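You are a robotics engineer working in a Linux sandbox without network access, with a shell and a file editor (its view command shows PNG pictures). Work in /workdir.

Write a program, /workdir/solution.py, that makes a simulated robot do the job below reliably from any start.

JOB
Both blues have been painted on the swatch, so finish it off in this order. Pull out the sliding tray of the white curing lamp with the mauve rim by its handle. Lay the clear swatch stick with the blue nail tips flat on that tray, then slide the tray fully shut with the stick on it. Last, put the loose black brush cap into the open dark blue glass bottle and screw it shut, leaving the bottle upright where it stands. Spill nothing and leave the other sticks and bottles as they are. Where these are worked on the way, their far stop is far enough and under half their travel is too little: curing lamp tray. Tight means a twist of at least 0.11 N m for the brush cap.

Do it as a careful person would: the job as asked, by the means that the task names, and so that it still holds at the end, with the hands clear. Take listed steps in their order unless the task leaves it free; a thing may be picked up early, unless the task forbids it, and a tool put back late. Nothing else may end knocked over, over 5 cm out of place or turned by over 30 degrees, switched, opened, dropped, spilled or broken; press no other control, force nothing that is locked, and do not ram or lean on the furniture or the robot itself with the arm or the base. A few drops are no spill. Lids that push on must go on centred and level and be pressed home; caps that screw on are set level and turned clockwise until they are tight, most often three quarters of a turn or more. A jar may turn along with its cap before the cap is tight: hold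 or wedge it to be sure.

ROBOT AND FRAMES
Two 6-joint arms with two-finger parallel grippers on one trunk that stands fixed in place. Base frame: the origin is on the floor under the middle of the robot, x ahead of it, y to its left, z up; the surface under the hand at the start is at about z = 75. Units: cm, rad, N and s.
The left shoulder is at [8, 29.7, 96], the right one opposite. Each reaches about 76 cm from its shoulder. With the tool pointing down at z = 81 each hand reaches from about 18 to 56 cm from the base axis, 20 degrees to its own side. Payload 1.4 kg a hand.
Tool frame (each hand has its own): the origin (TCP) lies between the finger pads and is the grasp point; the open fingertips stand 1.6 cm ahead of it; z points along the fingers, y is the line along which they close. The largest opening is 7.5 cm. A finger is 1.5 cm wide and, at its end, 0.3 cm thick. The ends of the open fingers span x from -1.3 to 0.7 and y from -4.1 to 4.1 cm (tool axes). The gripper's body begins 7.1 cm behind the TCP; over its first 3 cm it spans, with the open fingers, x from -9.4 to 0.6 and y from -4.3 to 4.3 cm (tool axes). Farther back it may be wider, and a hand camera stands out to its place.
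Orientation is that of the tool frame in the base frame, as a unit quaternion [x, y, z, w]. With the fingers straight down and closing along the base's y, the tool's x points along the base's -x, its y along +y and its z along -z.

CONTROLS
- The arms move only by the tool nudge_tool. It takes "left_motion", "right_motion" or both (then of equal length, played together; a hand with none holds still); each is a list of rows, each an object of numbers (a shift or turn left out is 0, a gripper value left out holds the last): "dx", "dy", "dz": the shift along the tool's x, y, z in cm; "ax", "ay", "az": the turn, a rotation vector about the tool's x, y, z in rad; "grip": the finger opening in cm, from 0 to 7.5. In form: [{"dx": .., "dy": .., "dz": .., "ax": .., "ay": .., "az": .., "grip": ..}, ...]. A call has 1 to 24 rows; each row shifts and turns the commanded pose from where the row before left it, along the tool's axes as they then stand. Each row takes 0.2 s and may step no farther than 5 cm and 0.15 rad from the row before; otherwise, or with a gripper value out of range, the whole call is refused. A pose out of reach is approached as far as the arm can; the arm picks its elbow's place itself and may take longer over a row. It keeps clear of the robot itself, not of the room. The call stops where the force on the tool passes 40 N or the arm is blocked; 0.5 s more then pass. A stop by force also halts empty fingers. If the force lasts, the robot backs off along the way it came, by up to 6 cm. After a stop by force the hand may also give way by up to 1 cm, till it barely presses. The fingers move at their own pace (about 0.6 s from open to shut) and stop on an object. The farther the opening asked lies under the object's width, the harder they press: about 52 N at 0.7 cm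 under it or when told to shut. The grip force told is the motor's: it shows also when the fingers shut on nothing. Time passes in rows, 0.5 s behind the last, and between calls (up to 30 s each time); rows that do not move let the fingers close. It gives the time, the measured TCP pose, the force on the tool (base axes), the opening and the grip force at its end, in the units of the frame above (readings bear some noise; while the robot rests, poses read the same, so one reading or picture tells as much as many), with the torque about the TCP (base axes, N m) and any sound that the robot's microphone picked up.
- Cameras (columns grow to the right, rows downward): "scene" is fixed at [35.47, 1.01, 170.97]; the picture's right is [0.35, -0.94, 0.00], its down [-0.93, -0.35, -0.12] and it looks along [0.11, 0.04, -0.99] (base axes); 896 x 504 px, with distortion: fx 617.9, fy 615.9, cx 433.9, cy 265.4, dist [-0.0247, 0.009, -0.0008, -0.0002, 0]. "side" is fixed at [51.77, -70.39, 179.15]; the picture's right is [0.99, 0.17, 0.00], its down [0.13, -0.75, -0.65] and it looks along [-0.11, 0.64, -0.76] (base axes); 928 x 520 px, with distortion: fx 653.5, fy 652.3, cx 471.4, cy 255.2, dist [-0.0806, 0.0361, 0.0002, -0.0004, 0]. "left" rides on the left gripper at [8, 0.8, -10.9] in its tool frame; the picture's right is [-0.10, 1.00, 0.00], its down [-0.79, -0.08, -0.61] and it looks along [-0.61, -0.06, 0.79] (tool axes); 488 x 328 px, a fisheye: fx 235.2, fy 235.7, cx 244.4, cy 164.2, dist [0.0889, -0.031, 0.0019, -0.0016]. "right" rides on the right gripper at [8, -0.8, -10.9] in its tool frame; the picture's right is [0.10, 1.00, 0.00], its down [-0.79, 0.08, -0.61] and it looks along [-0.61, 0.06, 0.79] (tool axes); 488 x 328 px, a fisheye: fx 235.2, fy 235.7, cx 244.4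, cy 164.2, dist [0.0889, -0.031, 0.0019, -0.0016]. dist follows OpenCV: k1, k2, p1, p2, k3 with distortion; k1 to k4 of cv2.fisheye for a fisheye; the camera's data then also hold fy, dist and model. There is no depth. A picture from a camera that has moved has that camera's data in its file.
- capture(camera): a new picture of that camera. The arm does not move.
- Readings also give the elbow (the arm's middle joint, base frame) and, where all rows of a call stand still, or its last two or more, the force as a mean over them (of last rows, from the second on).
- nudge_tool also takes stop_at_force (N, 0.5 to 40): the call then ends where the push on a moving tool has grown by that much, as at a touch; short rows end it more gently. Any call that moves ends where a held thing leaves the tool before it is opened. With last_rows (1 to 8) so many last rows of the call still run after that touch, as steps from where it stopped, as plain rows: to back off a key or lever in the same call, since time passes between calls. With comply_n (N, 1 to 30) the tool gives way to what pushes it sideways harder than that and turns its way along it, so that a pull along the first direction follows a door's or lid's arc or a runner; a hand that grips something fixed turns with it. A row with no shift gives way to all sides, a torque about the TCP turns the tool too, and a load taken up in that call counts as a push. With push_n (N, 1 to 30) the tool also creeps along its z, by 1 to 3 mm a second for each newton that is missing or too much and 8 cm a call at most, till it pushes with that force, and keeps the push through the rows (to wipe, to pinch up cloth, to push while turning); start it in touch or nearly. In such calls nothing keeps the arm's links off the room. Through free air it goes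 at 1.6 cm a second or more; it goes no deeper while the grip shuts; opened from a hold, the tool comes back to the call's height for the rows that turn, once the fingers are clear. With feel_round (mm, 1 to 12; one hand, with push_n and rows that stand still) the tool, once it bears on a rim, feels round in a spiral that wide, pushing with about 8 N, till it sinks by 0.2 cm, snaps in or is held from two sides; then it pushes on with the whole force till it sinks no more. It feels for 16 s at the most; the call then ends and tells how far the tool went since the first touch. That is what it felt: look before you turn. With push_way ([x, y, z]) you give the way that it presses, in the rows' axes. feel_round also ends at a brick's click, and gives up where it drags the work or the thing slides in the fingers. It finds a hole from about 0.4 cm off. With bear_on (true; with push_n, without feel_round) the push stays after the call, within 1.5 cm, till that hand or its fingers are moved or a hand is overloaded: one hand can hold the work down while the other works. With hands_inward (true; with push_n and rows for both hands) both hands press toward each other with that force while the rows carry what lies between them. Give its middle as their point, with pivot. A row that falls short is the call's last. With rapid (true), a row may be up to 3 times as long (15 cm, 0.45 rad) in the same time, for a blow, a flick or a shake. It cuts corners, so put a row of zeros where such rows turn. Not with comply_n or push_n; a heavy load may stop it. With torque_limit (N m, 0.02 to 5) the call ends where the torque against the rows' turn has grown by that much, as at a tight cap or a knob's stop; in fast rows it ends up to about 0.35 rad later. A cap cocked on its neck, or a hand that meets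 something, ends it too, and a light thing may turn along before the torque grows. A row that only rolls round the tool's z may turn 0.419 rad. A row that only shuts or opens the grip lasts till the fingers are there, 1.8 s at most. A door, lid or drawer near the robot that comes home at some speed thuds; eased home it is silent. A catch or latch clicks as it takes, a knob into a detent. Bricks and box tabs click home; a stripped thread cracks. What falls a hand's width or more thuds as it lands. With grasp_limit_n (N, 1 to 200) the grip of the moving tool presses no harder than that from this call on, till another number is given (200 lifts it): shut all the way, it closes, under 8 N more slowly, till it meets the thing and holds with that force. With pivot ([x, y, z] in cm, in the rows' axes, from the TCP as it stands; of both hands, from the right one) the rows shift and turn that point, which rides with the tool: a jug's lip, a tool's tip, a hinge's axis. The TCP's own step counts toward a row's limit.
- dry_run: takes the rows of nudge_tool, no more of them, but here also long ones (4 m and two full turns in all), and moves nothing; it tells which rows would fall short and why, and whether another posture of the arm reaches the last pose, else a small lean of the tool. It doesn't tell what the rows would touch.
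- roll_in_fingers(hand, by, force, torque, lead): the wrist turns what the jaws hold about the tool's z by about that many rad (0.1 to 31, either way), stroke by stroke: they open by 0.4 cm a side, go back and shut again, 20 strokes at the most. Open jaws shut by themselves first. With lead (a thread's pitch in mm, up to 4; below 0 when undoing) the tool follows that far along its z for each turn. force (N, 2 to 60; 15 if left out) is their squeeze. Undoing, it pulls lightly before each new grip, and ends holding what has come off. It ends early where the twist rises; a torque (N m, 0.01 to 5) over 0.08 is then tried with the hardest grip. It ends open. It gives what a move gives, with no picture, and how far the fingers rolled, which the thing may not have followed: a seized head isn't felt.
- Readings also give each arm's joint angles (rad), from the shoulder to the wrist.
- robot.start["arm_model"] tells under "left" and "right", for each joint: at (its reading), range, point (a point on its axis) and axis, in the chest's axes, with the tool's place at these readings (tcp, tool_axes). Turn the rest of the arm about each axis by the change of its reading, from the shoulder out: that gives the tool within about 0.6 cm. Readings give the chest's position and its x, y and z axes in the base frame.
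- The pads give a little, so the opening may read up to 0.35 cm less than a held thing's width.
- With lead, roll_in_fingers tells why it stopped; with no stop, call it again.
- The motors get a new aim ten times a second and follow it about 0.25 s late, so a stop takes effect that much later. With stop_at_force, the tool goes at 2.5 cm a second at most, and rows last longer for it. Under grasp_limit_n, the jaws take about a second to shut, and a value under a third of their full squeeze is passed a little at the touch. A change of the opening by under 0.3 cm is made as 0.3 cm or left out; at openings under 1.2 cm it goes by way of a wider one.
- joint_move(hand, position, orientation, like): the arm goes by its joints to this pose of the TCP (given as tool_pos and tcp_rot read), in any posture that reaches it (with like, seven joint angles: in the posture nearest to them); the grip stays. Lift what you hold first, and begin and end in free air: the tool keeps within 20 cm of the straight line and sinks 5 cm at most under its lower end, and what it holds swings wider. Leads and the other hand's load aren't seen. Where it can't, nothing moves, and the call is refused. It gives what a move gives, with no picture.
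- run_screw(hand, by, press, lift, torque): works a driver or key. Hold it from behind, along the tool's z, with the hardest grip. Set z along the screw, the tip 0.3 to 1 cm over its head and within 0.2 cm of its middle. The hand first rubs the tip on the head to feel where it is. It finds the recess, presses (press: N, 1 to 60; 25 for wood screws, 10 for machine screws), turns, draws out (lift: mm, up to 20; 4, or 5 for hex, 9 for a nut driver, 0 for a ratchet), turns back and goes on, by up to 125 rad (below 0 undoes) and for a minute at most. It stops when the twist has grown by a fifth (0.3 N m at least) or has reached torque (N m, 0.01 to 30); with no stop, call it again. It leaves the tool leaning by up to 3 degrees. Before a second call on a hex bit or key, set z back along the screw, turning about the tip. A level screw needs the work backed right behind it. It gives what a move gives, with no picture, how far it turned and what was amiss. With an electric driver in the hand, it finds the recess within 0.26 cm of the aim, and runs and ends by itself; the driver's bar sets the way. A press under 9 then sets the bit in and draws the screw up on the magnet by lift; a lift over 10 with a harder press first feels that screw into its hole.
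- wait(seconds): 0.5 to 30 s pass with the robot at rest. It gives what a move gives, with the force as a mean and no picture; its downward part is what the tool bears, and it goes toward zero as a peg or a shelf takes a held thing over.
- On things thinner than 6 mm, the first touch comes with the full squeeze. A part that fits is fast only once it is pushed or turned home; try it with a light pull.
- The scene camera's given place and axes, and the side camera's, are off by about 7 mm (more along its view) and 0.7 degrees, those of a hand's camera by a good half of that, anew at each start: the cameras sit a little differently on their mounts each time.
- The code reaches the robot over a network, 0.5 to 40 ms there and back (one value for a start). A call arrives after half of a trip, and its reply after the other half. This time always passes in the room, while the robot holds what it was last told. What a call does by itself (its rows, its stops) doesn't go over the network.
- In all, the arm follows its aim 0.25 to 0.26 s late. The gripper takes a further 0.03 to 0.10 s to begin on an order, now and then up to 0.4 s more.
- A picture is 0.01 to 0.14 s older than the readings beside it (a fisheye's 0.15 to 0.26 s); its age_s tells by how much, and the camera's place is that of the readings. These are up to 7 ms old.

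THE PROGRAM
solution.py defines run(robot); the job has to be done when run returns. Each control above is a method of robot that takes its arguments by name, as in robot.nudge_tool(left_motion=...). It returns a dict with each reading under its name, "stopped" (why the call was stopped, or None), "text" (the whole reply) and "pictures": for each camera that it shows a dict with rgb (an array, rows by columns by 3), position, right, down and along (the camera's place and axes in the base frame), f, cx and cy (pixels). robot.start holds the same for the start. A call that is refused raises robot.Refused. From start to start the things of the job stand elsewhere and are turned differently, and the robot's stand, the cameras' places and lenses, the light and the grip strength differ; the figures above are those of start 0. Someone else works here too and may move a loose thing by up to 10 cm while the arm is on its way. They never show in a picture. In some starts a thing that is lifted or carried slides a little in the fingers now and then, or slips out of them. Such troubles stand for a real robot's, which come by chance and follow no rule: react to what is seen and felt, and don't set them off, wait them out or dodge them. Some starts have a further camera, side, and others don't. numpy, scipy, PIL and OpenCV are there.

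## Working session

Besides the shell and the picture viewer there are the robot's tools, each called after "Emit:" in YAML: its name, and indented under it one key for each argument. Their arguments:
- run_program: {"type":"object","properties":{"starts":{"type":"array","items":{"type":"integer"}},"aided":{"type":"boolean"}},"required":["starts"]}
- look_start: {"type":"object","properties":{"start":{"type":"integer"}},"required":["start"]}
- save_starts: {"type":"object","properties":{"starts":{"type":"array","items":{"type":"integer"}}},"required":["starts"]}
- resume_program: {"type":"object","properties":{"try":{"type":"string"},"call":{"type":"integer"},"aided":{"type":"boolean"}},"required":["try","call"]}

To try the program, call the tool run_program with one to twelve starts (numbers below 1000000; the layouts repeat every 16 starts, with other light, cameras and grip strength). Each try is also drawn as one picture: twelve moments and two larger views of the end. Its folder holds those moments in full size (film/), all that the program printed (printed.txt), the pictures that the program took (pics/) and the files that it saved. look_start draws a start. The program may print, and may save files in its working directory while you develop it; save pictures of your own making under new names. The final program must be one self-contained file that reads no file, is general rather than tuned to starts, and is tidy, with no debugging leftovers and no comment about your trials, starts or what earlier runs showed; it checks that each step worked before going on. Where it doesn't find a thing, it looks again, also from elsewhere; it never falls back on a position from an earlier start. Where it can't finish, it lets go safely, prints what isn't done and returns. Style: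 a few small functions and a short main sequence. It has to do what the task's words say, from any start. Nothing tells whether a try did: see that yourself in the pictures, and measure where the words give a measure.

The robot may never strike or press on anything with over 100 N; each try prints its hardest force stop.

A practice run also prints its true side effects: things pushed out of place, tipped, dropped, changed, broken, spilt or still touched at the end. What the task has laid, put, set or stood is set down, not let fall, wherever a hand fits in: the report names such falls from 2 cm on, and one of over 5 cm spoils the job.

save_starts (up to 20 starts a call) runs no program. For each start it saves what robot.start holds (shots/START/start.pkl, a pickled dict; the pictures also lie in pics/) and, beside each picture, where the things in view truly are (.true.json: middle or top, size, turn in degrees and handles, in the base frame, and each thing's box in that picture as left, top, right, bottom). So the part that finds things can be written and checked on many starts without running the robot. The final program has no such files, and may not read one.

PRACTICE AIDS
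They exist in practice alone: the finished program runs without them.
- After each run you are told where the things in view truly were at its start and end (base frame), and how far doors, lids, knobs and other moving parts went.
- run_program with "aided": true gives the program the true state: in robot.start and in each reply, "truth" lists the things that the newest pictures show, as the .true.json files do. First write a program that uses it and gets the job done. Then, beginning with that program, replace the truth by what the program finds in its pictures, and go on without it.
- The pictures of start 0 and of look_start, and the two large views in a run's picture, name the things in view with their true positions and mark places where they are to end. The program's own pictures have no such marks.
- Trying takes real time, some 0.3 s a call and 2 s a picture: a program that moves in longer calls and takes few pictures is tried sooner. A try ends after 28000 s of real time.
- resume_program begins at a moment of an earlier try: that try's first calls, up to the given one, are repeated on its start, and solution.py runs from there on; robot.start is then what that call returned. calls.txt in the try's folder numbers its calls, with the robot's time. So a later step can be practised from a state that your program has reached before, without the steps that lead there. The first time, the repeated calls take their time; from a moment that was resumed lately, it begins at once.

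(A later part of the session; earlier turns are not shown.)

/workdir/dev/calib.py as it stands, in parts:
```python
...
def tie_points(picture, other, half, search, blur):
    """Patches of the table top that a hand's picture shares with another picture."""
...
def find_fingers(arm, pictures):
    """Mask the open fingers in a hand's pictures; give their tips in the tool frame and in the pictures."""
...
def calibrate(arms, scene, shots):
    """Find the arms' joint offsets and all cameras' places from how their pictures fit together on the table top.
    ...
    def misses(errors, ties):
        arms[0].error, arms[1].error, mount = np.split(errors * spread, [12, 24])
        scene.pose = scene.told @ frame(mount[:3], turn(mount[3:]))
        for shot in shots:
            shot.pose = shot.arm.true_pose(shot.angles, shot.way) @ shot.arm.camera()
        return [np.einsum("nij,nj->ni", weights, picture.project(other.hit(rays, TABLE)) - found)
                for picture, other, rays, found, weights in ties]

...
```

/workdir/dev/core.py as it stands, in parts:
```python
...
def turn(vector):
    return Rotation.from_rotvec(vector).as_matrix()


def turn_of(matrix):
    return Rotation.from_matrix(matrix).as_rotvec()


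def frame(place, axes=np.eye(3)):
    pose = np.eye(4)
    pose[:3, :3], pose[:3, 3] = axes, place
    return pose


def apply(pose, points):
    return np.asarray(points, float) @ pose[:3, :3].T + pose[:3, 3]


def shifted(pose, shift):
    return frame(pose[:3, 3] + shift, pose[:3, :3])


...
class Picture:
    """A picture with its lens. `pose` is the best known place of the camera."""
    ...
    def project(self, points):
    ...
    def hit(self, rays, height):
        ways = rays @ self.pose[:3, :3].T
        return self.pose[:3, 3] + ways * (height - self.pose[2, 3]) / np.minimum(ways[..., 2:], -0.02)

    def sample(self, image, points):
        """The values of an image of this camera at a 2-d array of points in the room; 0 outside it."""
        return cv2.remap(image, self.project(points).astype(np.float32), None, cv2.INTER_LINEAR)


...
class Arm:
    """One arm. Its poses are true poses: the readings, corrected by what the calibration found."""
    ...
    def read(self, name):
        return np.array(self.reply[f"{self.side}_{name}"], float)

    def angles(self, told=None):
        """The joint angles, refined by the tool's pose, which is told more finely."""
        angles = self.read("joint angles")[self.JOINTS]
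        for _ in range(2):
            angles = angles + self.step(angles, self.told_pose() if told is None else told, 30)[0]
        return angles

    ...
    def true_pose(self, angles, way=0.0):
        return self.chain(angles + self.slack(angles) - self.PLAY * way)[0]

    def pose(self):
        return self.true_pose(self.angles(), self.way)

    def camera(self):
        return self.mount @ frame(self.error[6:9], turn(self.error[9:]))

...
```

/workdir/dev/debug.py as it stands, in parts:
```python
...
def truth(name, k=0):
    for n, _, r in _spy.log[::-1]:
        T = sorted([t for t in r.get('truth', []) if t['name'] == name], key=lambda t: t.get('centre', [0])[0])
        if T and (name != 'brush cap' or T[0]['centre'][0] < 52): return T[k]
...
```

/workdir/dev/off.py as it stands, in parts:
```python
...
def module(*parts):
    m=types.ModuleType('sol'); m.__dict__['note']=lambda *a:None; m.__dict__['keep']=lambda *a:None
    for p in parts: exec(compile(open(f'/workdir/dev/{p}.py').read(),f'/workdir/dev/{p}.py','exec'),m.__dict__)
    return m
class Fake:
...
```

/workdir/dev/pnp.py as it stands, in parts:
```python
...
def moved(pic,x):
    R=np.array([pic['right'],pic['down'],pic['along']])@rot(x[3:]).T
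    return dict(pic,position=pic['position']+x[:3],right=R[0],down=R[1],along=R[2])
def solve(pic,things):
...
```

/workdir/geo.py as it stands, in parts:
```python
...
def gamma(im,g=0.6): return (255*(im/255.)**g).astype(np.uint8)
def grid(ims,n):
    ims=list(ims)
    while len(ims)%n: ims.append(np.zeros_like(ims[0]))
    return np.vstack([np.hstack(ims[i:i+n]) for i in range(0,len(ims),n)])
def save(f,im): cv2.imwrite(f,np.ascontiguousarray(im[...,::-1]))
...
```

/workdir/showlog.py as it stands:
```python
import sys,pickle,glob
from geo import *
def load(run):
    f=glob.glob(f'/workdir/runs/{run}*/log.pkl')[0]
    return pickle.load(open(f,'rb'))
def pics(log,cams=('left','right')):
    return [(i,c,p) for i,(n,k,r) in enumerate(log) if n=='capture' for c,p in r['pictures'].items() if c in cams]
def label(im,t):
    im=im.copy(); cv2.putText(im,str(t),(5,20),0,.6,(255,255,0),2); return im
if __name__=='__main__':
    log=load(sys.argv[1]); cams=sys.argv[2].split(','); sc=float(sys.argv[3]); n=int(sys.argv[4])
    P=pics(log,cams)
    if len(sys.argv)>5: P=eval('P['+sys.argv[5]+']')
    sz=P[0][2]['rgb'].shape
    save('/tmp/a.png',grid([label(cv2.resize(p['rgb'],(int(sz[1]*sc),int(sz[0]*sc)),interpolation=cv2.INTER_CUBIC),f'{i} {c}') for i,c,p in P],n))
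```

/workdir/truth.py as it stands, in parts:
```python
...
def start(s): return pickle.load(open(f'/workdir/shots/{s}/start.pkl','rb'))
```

View /tmp/a.png

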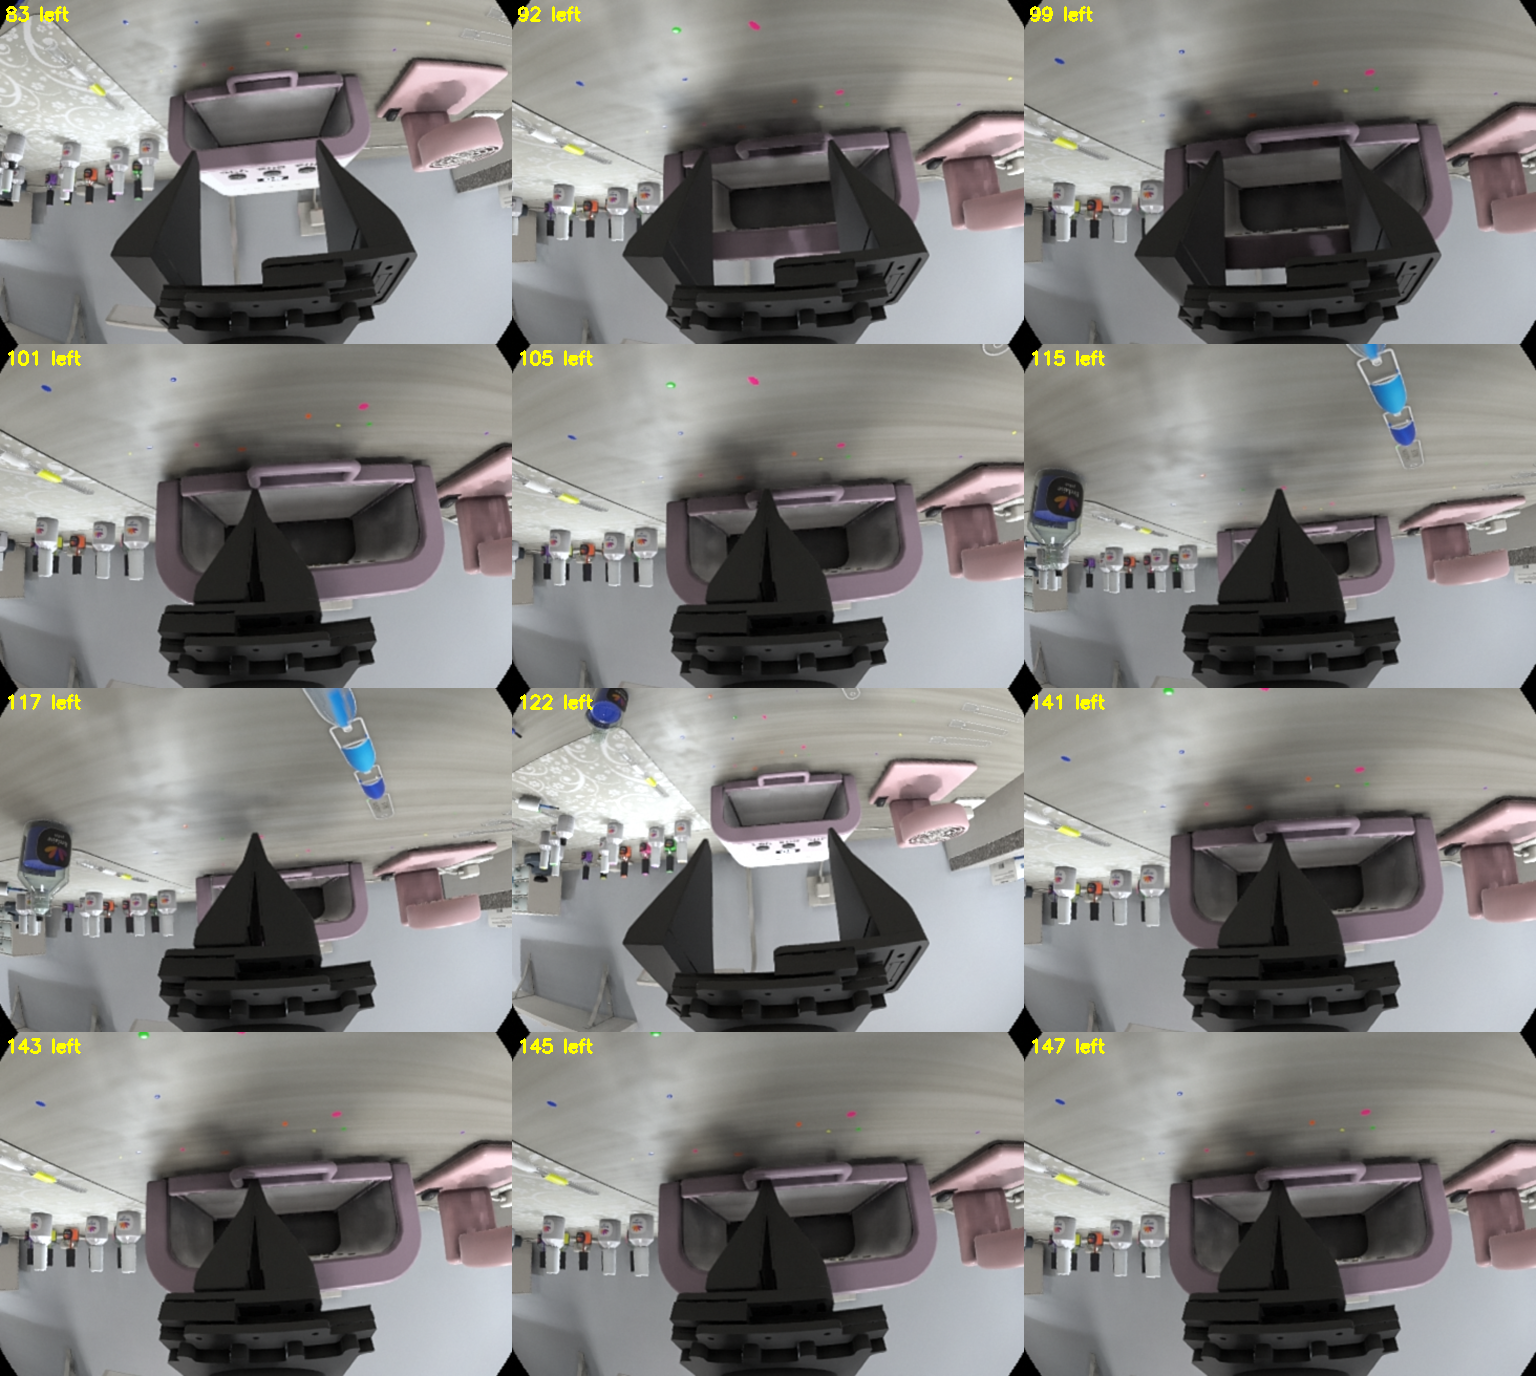

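```bash
cd /workdir && cat > ov.py <<'E'
from showlog import *
from dev.off import *
m=module('core')
def pic(log,i):
    r=log[i][2]; c=list(r['pictures'])[0]; p=m.Picture(r['pictures'][c])
    if 'kept' in r and 'pose' in r['kept']: p.pose=r['kept']['pose']; p.tool=r['kept']['tool']
    p.truth=r.get('truth'); return p
def zoom(p,P,h,sc,curves=(),g=.7):
    c=p.project(np.array(P,float)); M=np.array([[sc,0,h*sc-c[0]*sc],[0,sc,h*sc-c[1]*sc]])
    im=gamma(cv2.warpAffine(p.rgb,M,(int(2*h*sc),int(2*h*sc)),flags=cv2.INTER_CUBIC),g)
    for C in curves:
        uv=(p.project(np.array(C,float))-c+h)*sc
        if len(uv)==1: cv2.circle(im,tuple(np.int32(uv[0]*16)),40,(255,0,0),1,cv2.LINE_AA,4)
        else: cv2.polylines(im,[np.int32(uv*16)],False,(0,255,0),1,cv2.LINE_AA,4)
    return im
E
python3 - <<'E'
from ov import *
log=load('009_start0'); h=np.array([61.8,14.5,76.5]); ims=[]
U=h+np.array([[2.4,-3.03,0],[0,-3.03,0],[0,3.03,0],[2.4,3.03,0]])
for i in(83,92,99,101,105,122):
    p=pic(log,i); o=log[i-1][2]['left_opening']
    tips=[m.apply(p.tool,[[.4,s*(o/2+.2),1.6]]) for s in(-1,1)]
    print(i,p.tool[:3,3],np.array(tips).ravel(),np.degrees(log[i][2]['kept']['state'][0]))
    ims.append(label(zoom(p,h,85,3,[U,*tips]),i))
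save('/tmp/a.png',grid(ims,3))
E
```

```text
83 [55.54 14.44 86.29] [56.22 10.48 84.8  56.22 18.4  84.78] [ 20.68  35.41  89.5   14.01 101.43  21.93]
92 [58.92 14.47 78.35] [59.58 10.51 76.85 59.59 18.43 76.85] [ 19.2   49.85  83.55   5.39 100.6   20.62]
99 [61.35 14.2  77.89] [62.03 10.23 76.4  62.03 18.15 76.38] [ 18.5   55.17  74.53   8.59 100.2   20.16]
101 [61.71 13.45 78.27] [62.41 13.2  76.78 62.41 13.6  76.78] [18.75 55.29 73.77  8.18 98.98 20.05]
105 [58.8  14.52 77.54] [59.49 14.32 76.05 59.49 14.72 76.05] [ 19.38  50.21  85.4    2.47 100.98  20.97]
122 [47.3  14.46 90.16] [47.99 10.5  88.66 47.98 18.42 88.66] [ 25.06  16.7  108.34  14.41 104.31  25.42]
```

View /tmp/a.png

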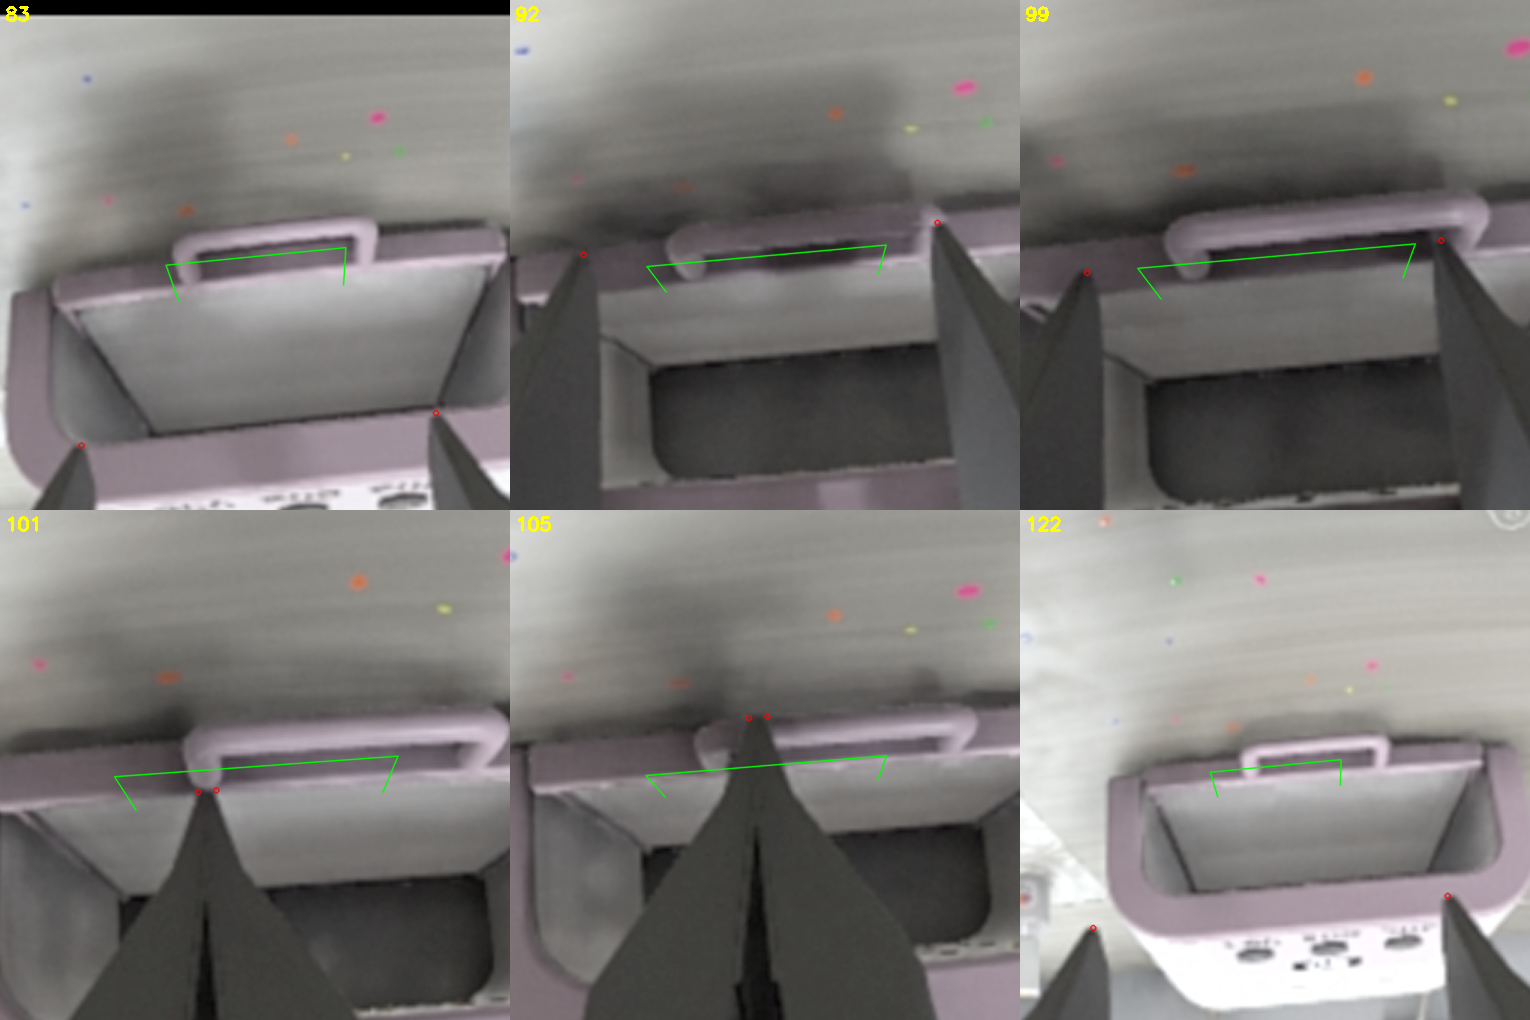

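```bash
cd /workdir && grep -v miss runs/006_start0/notes.txt | head -4; cat > recal.py <<'E'
from ov import *
import time
def rebuild(run,mod,n=12):
    log=load(run); arms={s:mod.Arm(Fake(log[0][2]),s) for s in('right','left')}; shots=[]; scene=None; allp={}
    for i,(name,k,r) in enumerate(log):
        if name!='capture': 
            for a in arms.values(): a.reply=r
            continue
        c=k['camera']; p=mod.Picture(r['pictures'][c]); p.truth=r.get('truth'); p.i=i; allp[i]=p; p.cam=c
        if c=='scene':
            if scene is None: scene=p
            continue
        if c=='side': continue
        a=arms[c]; p.arm=a; p.angles=a.angles(p.told@np.linalg.inv(a.mount)); p.way=r['kept']['state'][1]; p.opening=float(a.read('opening')); p.pose=a.true_pose(p.angles,p.way)@a.camera()
        if len(shots)<n: shots.append(p)
    return log,list(arms.values()),scene,shots,allp
def repose(allp,scene):
    for p in allp.values():
        if hasattr(p,'arm'): p.tool=p.arm.true_pose(p.angles,p.way); p.pose=p.tool@p.arm.camera()
        elif p.cam=='scene': p.pose=scene.pose
def top(p,x0,x1,y0,y1,res,z):
    X,Y=np.meshgrid(np.arange(x1,x0,-res),np.arange(y1,y0,-res),indexing='ij')
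    return p.sample(p.rgb,np.dstack([X,Y,np.full_like(X,z)]))
E
python3 - <<'E'
from recal import *
mod=module('core','calib'); log,arms,scene,shots,P=rebuild('009_start0',mod)
print(mod.calibrate(arms,scene,shots)); repose(P,scene)
for a in arms: print(np.degrees(a.error[:6]),a.error[6:9],np.degrees(a.error[9:]))
d=np.linalg.inv(scene.told)@scene.pose; print(d[:3,3],np.degrees(mod.turn_of(d[:3,:3])))
ims=[]
for p in [scene,shots[1],shots[7],shots[8],P[83],P[92]]:
    row=[]
    for c,z in(((61.8,14.5),76.5),((45.8,19.4),75.3),((41.7,-10.2),75.9),((46.3,1.4),77.7)):
        im=gamma(top(p,c[0]-5,c[0]+5,c[1]-5,c[1]+5,.04,z)); im[125,::3]=im[::3,125]=(255,0,0); row.append(label(im,p.i))
    ims.append(np.vstack(row))
save('/tmp/a.png',np.hstack(ims))
E
```

```text
32 1.0 16.577624151
32 [ 1.64 -0.17  0.03  1.19  2.18 -1.94] [-0.22  0.16  0.31] [ 0.26 -0.52 -0.22]
32 [-0.42  0.17  0.29  2.75  0.97 -6.09] [ 0.03  0.13 -0.81] [0.21 0.2  0.24]
40 settle 0 [1.45 2.   1.1  0.94 1.17 1.17] [-0.01 -0.09  0.02 -0.14  0.04  0.25]
1.0
[ 1.84  0.17  0.09  0.53  2.41 -6.1 ] [0.3  1.02 0.5 ] [ 1.74 -2.49  3.19]
[-0.83  0.44 -0.55  3.79  0.72 -5.9 ] [-0.01  0.11 -0.77] [0.12 0.22 0.4 ]
[ 0.03 -0.7  -0.62] [-0.67 -1.28 -0.78]
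```

View /tmp/a.png

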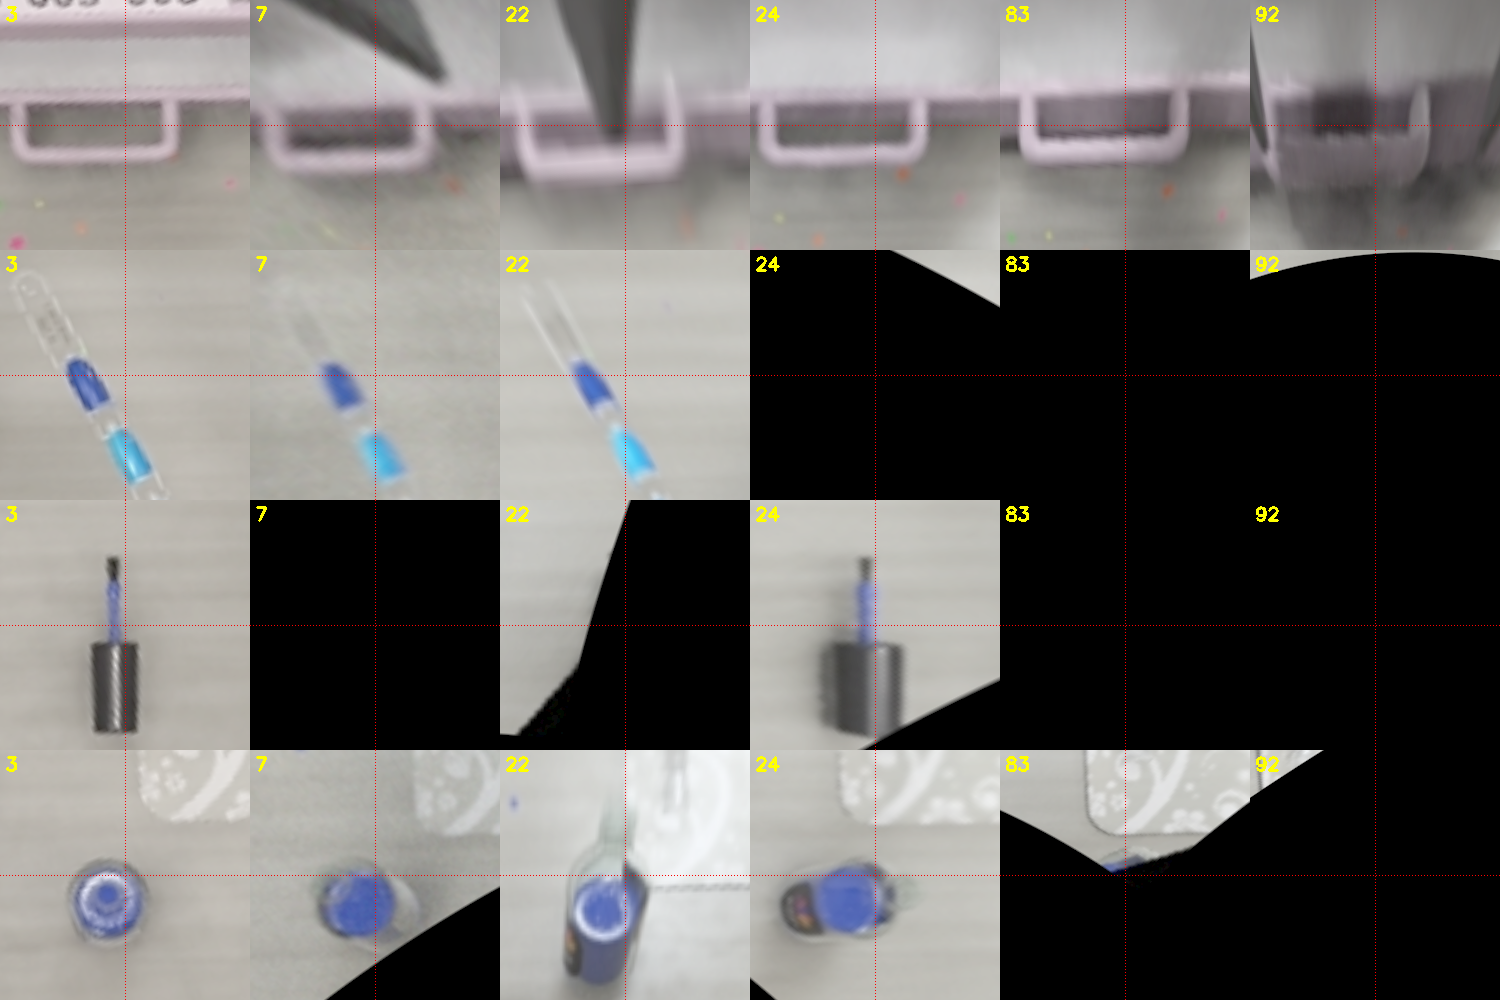

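```bash
cd /workdir && sed -i 's/    return log,list(arms.values()),scene,shots,allp/    for a in arms.values(): a.reply=log[0][2]\n    return log,list(arms.values()),scene,shots,allp/' recal.py && cat dev/fit.py dev/pnp.py dev/reg.py | head -120
```

```text
import sys; sys.path.insert(0,'/workdir/dev')
from lib0 import *
from scipy.optimize import least_squares
def grav(k,q):
    p,R,J,P=k.fk(q,True); A=J[3:].T
    coms=[(1,1.5,(P[1]+P[2])/2),(2,1.,(P[2]+P[3])/2),(3,.45,P[3]*.3+P[4]*.7),(4,.4,P[5]),(5,.7,p+R@[-4,0,-9])]
    return np.array([sum(m*9.81*np.cross((c-P[i])/100,[0,0,-1])@A[i] for j,m,c in coms if j>=i) for i in range(6)])
def fit(D,k,terms,verbose=False):
    sizes=dict(off=6,mount=6,world=6,sag=4,gain=6,play=6,geo=24)
    prior=dict(off=[.1]*6,mount=[.5]*3+[.01]*3,world=[1.2]*3+[.015]*3,sag=[.02]*4,gain=[.05]*6,play=[.02]*6,geo=[.1]*12+[.005]*12)
    pr=np.concatenate([prior[t] for t in terms])
    G=[grav(k,d[1]) for d in D]
    def unpack(x):
        o={t:np.zeros(n) for t,n in sizes.items()}; i=0
        for t in terms: o[t]=x[i:i+sizes[t]]; i+=sizes[t]
        return o
    def err(x):
        o=unpack(x); E=[]
        for d,g in zip(D,G):
            c,q,pic,xx=d[:4]; p0,R0=k.fk(q)
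            Rc=np.array([pic['right'],pic['down'],pic['along']]).T
            lp=R0.T@(pic['position']-p0)
            q2=q+o['off']+np.r_[0,o['sag'],0]*g+o['gain']*(q-[.5,.5,1.5,1,1.57,0])+o['play']*np.tanh(g/.1)
            p,R=k.fk(q2); pc=p+R@(lp+o['mount'][:3]); dR=R@rot(o['mount'][3:])@R0.T
            W=rot(o['world'][3:]); c0=np.array([50,-10,75]); pc=W@(pc-c0)+c0+o['world'][:3]; dR=W@dR
            E.append(np.r_[pc-pic['position']-xx[:3],np.degrees(rvec(dR@rot(xx[3:]).T))])
        return np.array(E)
    r=least_squares(lambda x:np.r_[(err(x)/[.1,.1,.1,.2,.2,.2]).ravel(),x/pr],np.zeros(len(pr)),x_scale=pr,loss='soft_l1',f_scale=2)
    E=err(r.x); o=unpack(r.x)
    print('  ',terms,'rms',np.sqrt((E**2).mean(0)))
    if verbose:
        for t in terms: print('       ',t,np.r_[o[t][:3],np.degrees(o[t][3:])] if t in('mount','world') else o[t]*100 if t=='gain' else np.degrees(o[t]))
    return E
if __name__=='__main__':
  for run in('003_start0','003_start7','003_start10'):
    out,st=pickle.load(open(f'/tmp/reg_{run}.pkl','rb'))
    for h in('right','left'):
        D=[d for d in out if d[0]==h and d[6]>80]; k=Kin(st,h); print(run,h,len(D))
        fit(D,k,['off','mount','world'],True)
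        fit(D,k,['off','mount','world','sag'])
        fit(D,k,['off','mount','world','sag','play'])
        fit(D,k,['off','mount','world','sag','gain'])
import sys; sys.path.insert(0,'/workdir/dev')
from lib0 import *; from showlog import load,pics; from geo import *
from scipy.optimize import least_squares
def ring(r,z,n=16):
    a=np.arange(n)*2*np.pi/n; return np.c_[r*np.cos(a),r*np.sin(a),np.full(n,z)]
def model(t):
    n=t['name']; c=np.array(t.get('centre',[0,0,0]),float)
    if n.endswith('stick'):
        L=t['size'][0]/2
        P=np.array([[x,y,0] for x,y in[(L,.55),(L,-.55),(-L+.3,.55),(-L+.3,-.55),(-L,.2),(-L,-.2)]])
        return c+P@rot([0,0,np.radians(t['yaw'])]).T
    if n.endswith('button'): return c+np.vstack([ring(1.0,.15)])
    if n in('blue polish bottle',):
        return c+np.vstack([ring(1.6,-2.6),ring(1.65,.4),ring(.6,2.6)])
    if n=='brush cap' and t['tilt']>80:
        P=np.vstack([ring(.9,3.5),ring(.95,-.1),ring(.15,-3.5)])
        return c+P@(rot([0,0,np.radians(t['yaw'])])@rot([np.pi/2,0,0])).T
def moved(pic,x):
    R=np.array([pic['right'],pic['down'],pic['along']])@rot(x[3:]).T
    return dict(pic,position=pic['position']+x[:3],right=R[0],down=R[1],along=R[2])
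def solve(pic,things):
    H,W=pic['rgb'].shape[:2]
    M=[(model(t),np.array(t['box'],float)) for t in things if 'box' in t and model(t) is not None]
    M=[(P,b) for P,b in M if b[0]>3 and b[1]>3 and b[2]<W-3 and b[3]<H-3]
    if len(M)<4: return None
    def res(x):
        p=moved(pic,x); o=[]
        for P,b in M:
            uv=project(p,P); o.append(np.r_[uv.min(0),uv.max(0)]-b+[.5,.5,-.0,-.0])
        return np.r_[np.concatenate(o),x[:3]/3,x[3:]/.2]
    x=np.zeros(6)
    for f in(8,3,1): r=least_squares(res,x,loss='cauchy',f_scale=f,x_scale=[1,1,1,.05,.05,.05]); x=r.x
    C=np.linalg.inv(r.jac.T@r.jac)
    return x,np.sqrt(np.diag(C)),r.fun[:-6],len(M)
if __name__=='__main__':
    for run in sys.argv[1:]:
        log=load(run); out=[]
        for i,c,p in pics(log):
            s=solve(p,log[i][2]['truth'])
            if s is None: continue
            x,sd,r,n=s; st=log[i-1][2]
            tp=np.array(st[c+'_tool_pos']); R=Ro.from_quat(st[c+'_tcp_rot']).as_matrix()
            dt=p['position']+x[:3]+rot(x[3:])@(tp-p['position'])-tp
            out.append((c,joints(st,c),p,x,sd,st))
            if run==sys.argv[1] and sd[3:].max()<.02: print(i,c[0],n,'dT',dt,'rot',np.degrees(x[3:]),'tool',np.degrees(R.T@x[3:]),'sd %.2f %.2f'%(sd[:3].max(),np.degrees(sd[3:].max())),'med %.1f'%np.median(abs(r)),joints(st,c))
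        pickle.dump(out,open(f'/tmp/pnp_{run}.pkl','wb'))
import sys; sys.path.insert(0,'/workdir/dev')
from lib0 import *; from showlog import load,pics; from geo import *
from scipy.optimize import least_squares
from pnp import moved
def feat(rgb,s):
    lab=cv2.cvtColor(rgb.astype(np.float32)/255,cv2.COLOR_RGB2Lab)
    return cv2.GaussianBlur(lab,(0,0),s)-cv2.GaussianBlur(lab,(0,0),s*4)
def matches(pic,ref,half,search,s,hand):
    H,W=pic['rgb'].shape[:2]; uv=np.stack(np.meshgrid(np.arange(W),np.arange(H)),-1).reshape(-1,2)
    P=hit(pic,uv,75.05); m=project(ref,P).reshape(H,W,2).astype(np.float32)
    ok=(np.linalg.norm(P-pic['position'],axis=1)<60).reshape(H,W)&(P[:,0].reshape(H,W)>ref['xmin'])&(P[:,0].reshape(H,W)<ref['xmax'])&(m[...,0]>2)&(m[...,1]>2)&(m[...,0]<893)&(m[...,1]<501)&~hand
    A=feat(cv2.remap(ref['rgb'],m[...,0],m[...,1],cv2.INTER_CUBIC),s); Bf=feat(pic['rgb'],s)
    out=[]; r=half+search
    Bp=cv2.copyMakeBorder(Bf,r,r,r,r,cv2.BORDER_CONSTANT)
    for v in range(half,H-half,half):
        for u in range(half,W-half,half):
            if not ok[v-half:v+half+1,u-half:u+half+1].all(): continue
            t=A[v-half:v+half+1,u-half:u+half+1]
            if t.std()<.25: continue
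            c=cv2.matchTemplate(Bp[v:v+2*r+1,u:u+2*r+1],t,cv2.TM_CCOEFF_NORMED)
            _,mx,_,(i,j)=cv2.minMaxLoc(c)
            if mx<.6 or not(0<i<2*search and 0<j<2*search): continue
            g=np.array([c[j,i+1]-c[j,i-1],c[j+1,i]-c[j-1,i]])/2
            xy=(c[j+1,i+1]+c[j-1,i-1]-c[j+1,i-1]-c[j-1,i+1])/4
            Hs=-np.array([[c[j,i+1]+c[j,i-1]-2*mx,xy],[xy,c[j+1,i]+c[j-1,i]-2*mx]])
            w,V=np.linalg.eigh(Hs)
            if w[0]<=0: continue
            d=np.clip(np.linalg.solve(Hs,g),-1,1)
            w=np.where(w>.15*w[1],w,0)
            out.append((P[v*W+u],[u+i-search+d[0],v+j-search+d[1]],(V*np.sqrt(w/(1.03-mx))).T*2*s))
    return [np.array(a) for a in zip(*out)] if len(out)>8 else None
def register(pic,ref,hand,x,stages):
```

```bash
cd /workdir && cat > dev/gauge.py <<'E'
import sys; sys.path.insert(0,'/workdir'); sys.path.insert(0,'/workdir/dev')
from recal import *
import pnp,json,truth
from scipy.optimize import least_squares
def true_scene(s):
    st=truth.start(s); p=st['pictures']['scene']; T=json.load(open(f'/workdir/shots/{s}/pics/000_scene.true.json'))['things']
    x,sd,r,n=pnp.solve(p,T); print('pnp',x[:3],np.degrees(x[3:]),sd[:3],n,np.median(abs(r)))
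    return m.Picture(pnp.moved(p,x)).told
for run,s in(('009_start0',0),('008_start1',1)):
    mod=module('core','calib'); log,arms,scene,shots,P=rebuild(run,mod)
    mod.calibrate(arms,scene,shots); Ts=true_scene(s)
    for a in arms: print(np.degrees(a.error[:6]),a.error[6:9],np.degrees(a.error[9:]))
    pts=np.array([[x,y,75] for x in(30,60) for y in(-20,20)],float)
    print('shift',(scene.hit((pts-Ts[:3,3])@Ts[:3,:3],75)-pts)[:,:2].ravel())
    own=[[p for p in shots if p.arm is a] for a in arms]; fingers=[mod.find_fingers(a,p) for a,p in zip(arms,own)]
    pairs=[(p,scene) for p in shots]+[pr for o in own for pr in zip(o,o[-1:]+o)]+list(zip(*own))
    ties=[t for pr in pairs if(t:=mod.tie_points(*pr,10,4,1.2))]
    e0=np.r_[arms[0].error,arms[1].error]; S0=scene.pose.copy()
    for mode in('free','fixed','fixed+base','free+base'):
        def cost(x):
            arms[0].error,arms[1].error=np.split(x[:24]*np.tile(mod.Arm.SPREAD,2),2)
            sp=np.r_[.7,.7,1.2,[.012]*3]*x[24:30]
            scene.pose=scene.told@mod.frame(sp[:3],mod.turn(sp[3:]))
            extra=[]
            if 'fixed' in mode: extra=(scene.hit((pts-Ts[:3,3])@Ts[:3,:3],75)-pts)[:,:2].ravel()/.02
            for p in shots:
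                p.pose=p.arm.true_pose(p.angles,p.way)@p.arm.camera()
                if 'base' in mode: p.pose=mod.shifted(p.pose,x[30:].reshape(2,3)[arms.index(p.arm)]*.7)
            miss=np.vstack([np.einsum('nij,nj->ni',w,p.project(o.hit(r,75))-f) for p,o,r,f,w in ties])
            size=np.linalg.norm(miss,axis=1,keepdims=True)+1e-9
            tips=[o[0].project(mod.apply(o[0].pose@np.linalg.inv(a.camera()),q))-px for a,o,(q,px) in zip(arms,own,fingers)]
            cost.parts=(.09*np.log1p(size**2).sum(),(4*np.ravel(tips)**2).sum(),(x**2).sum(),np.median(size),len(size))
            return np.r_[(.3*miss*np.sqrt(np.log1p(size**2))/size).ravel(),2*np.ravel(tips),x,extra]
        d=np.linalg.inv(scene.told)@S0
        r=least_squares(cost,np.r_[e0/np.tile(mod.Arm.SPREAD,2),np.r_[d[:3,3],mod.turn_of(d[:3,:3])]/np.r_[.7,.7,1.2,[.012]*3],np.zeros(6)],max_nfev=25); cost(r.x)
        print(mode,np.array(cost.parts),'base',r.x[30:]*.7,'scene',r.x[24:30]); print('   shift',(scene.hit((pts-Ts[:3,3])@Ts[:3,:3],75)-pts)[:,:2].ravel())
        for a in arms: print('   ',np.degrees(a.error[:6]),a.error[6:9],np.degrees(a.error[9:]))
E
python3 dev/gauge.py
```

```text
pnp [ 1.15  0.84 -0.38] [ 0.22  0.69 -0.38] [1.28 0.51 0.29] 12 0.2634319373747189
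[ 1.65 -0.01 -0.02  0.99  2.24 -2.1 ] [-0.24  0.16  0.24] [ 0.26 -0.52 -0.09]
[-0.61  0.42 -0.48  3.76  0.75 -5.88] [-0.01  0.09 -0.82] [0.05 0.23 0.44]
shift [-0.93  0.1  -1.72  0.52 -0.72  0.68 -1.34  1.05]
free [ 495.86   29.8    29.96    1.25 4561.  ] base [0. 0. 0. 0. 0. 0.] scene [ 0.17 -0.45 -0.5  -0.77 -1.89 -0.78]
   shift [-0.93  0.1  -1.71  0.51 -0.72  0.68 -1.34  1.05]
    [ 1.65 -0.01 -0.03  0.99  2.24 -2.1 ] [-0.24  0.16  0.25] [ 0.26 -0.52 -0.09]
    [-0.62  0.42 -0.5   3.78  0.75 -5.89] [-0.01  0.09 -0.81] [0.06 0.23 0.43]
fixed [1002.62   16.13   39.46    2.82 4561.  ] base [0. 0. 0. 0. 0. 0.] scene [-0.36 -0.8   0.38 -0.21 -0.7   0.61]
   shift [-0.02  0.01 -0.05 -0.02 -0.02 -0.02  0.01  0.03]
    [ 0.39  0.58 -0.28  0.08  2.17 -2.16] [-0.24  0.18  0.31] [ 0.22 -0.37 -0.26]
    [-0.48  1.26 -2.31  3.63  0.45 -6.84] [-0.11 -0.   -0.46] [-0.27  0.61  0.59]
fixed+base [ 503.49   23.91   34.07    1.25 4561.  ] base [ 0.63  0.33 -0.11  1.73 -0.31 -0.77] scene [-0.12 -1.61  0.4  -0.67 -0.83  0.64]
   shift [ 0.   -0.01 -0.02  0.   -0.01 -0.01  0.02  0.01]
    [ 0.54  0.4  -0.48  1.28  2.29 -2.14] [-0.24  0.16  0.23] [ 0.12 -0.52 -0.08]
    [ 0.21 -0.05 -1.3   5.12  0.84 -6.18] [-0.    0.05 -0.67] [-0.05  0.31  0.3 ]
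free+base [ 482.59   27.98   24.37    1.21 4561.  ] base [-0.58  0.21  0.08  0.31 -0.15 -0.44] scene [ 0.22 -0.35 -0.25 -0.9  -1.53  0.42]
   shift [-1.3  -0.09 -1.48  0.21 -1.16  0.05 -1.22  0.29]
    [ 0.74  0.27 -0.1   0.92  2.28 -2.14] [-0.25  0.17  0.22] [ 0.21 -0.49 -0.07]
    [ 0.1   0.04 -0.84  4.45  0.81 -6.03] [-0.01  0.07 -0.75] [0.04 0.28 0.39]
pnp [ 0.66 -0.25 -0.22] [-0.54 -0.09 -0.2 ] [0.61 0.46 0.25] 12 0.3488864992583558
[-0.77  1.05 -1.62  1.92 -0.14  0.23] [ 0.28 -0.02 -0.52] [-0.68 -0.28  0.14]
[ 0.53 -0.13 -0.55 -0.55 -1.11  2.92] [ 0.04 -0.01 -0.5 ] [ 0.13  0.01 -0.3 ]
shift [-0.33 -0.39  0.36 -0.35 -0.25 -0.85  0.36 -0.76]
free [ 355.87   13.51   26.72    1.78 2287.  ] base [0. 0. 0. 0. 0. 0.] scene [-0.81  0.3  -0.08 -0.05 -0.75  2.23]
   shift [-0.72 -0.47  0.14 -0.43 -0.62 -1.01  0.13 -0.97]
    [-0.87  0.29 -0.61  1.77 -0.31  0.36] [ 0.28 -0.06 -0.41] [-0.78 -0.24  0.07]
    [ 0.95  0.25 -1.09  0.02 -1.16  3.01] [ 0.04 -0.03 -0.45] [ 0.06  0.03 -0.28]
fixed [ 385.43   21.86   19.84    1.95 2287.  ] base [0. 0. 0. 0. 0. 0.] scene [-0.36  0.86 -0.04 -0.13 -0.66  0.6 ]
   shift [-0.    0.    0.01 -0.   -0.   -0.01  0.    0.  ]
    [-0.4   1.1  -1.49  1.21 -0.03 -0.04] [ 0.23  0.03 -0.51] [-0.42  0.01  0.07]
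    [ 0.11  0.08 -0.81 -0.13 -1.23  3.22] [-0.02 -0.01 -0.61] [ 0.07  0.25 -0.24]
fixed+base [ 292.93   21.37   21.43    1.47 2287.  ] base [ 0.61 -0.53  0.53 -0.22  0.72  0.62] scene [-0.45  0.94 -0.04 -0.08 -0.61  0.57]
   shift [-0. -0. -0.  0.  0. -0.  0.  0.]
    [ 0.29  0.88 -0.55  0.71 -0.48  0.26] [ 0.31 -0.02 -0.5 ] [-0.62 -0.31  0.  ]
    [ 0.16  0.45  0.02 -1.76 -1.27  3.3 ] [ 0.03 -0.   -0.63] [ 0.13  0.04 -0.25]
free+base [ 282.55   23.95   22.5     1.41 2287.  ] base [ 0.2  -0.49  0.59 -0.61  0.86  0.75] scene [-0.59  0.39 -0.83 -0.12 -0.48  0.53]
   shift [-0.37 -0.07 -0.4   0.37 -0.06 -0.08 -0.06  0.36]
    [ 0.3   0.92 -0.53  0.58 -0.48  0.26] [ 0.31 -0.01 -0.51] [-0.58 -0.3  -0.01]
    [ 0.14  0.48  0.22 -2.06 -1.26  3.33] [ 0.02  0.01 -0.67] [ 0.18  0.04 -0.24]
```

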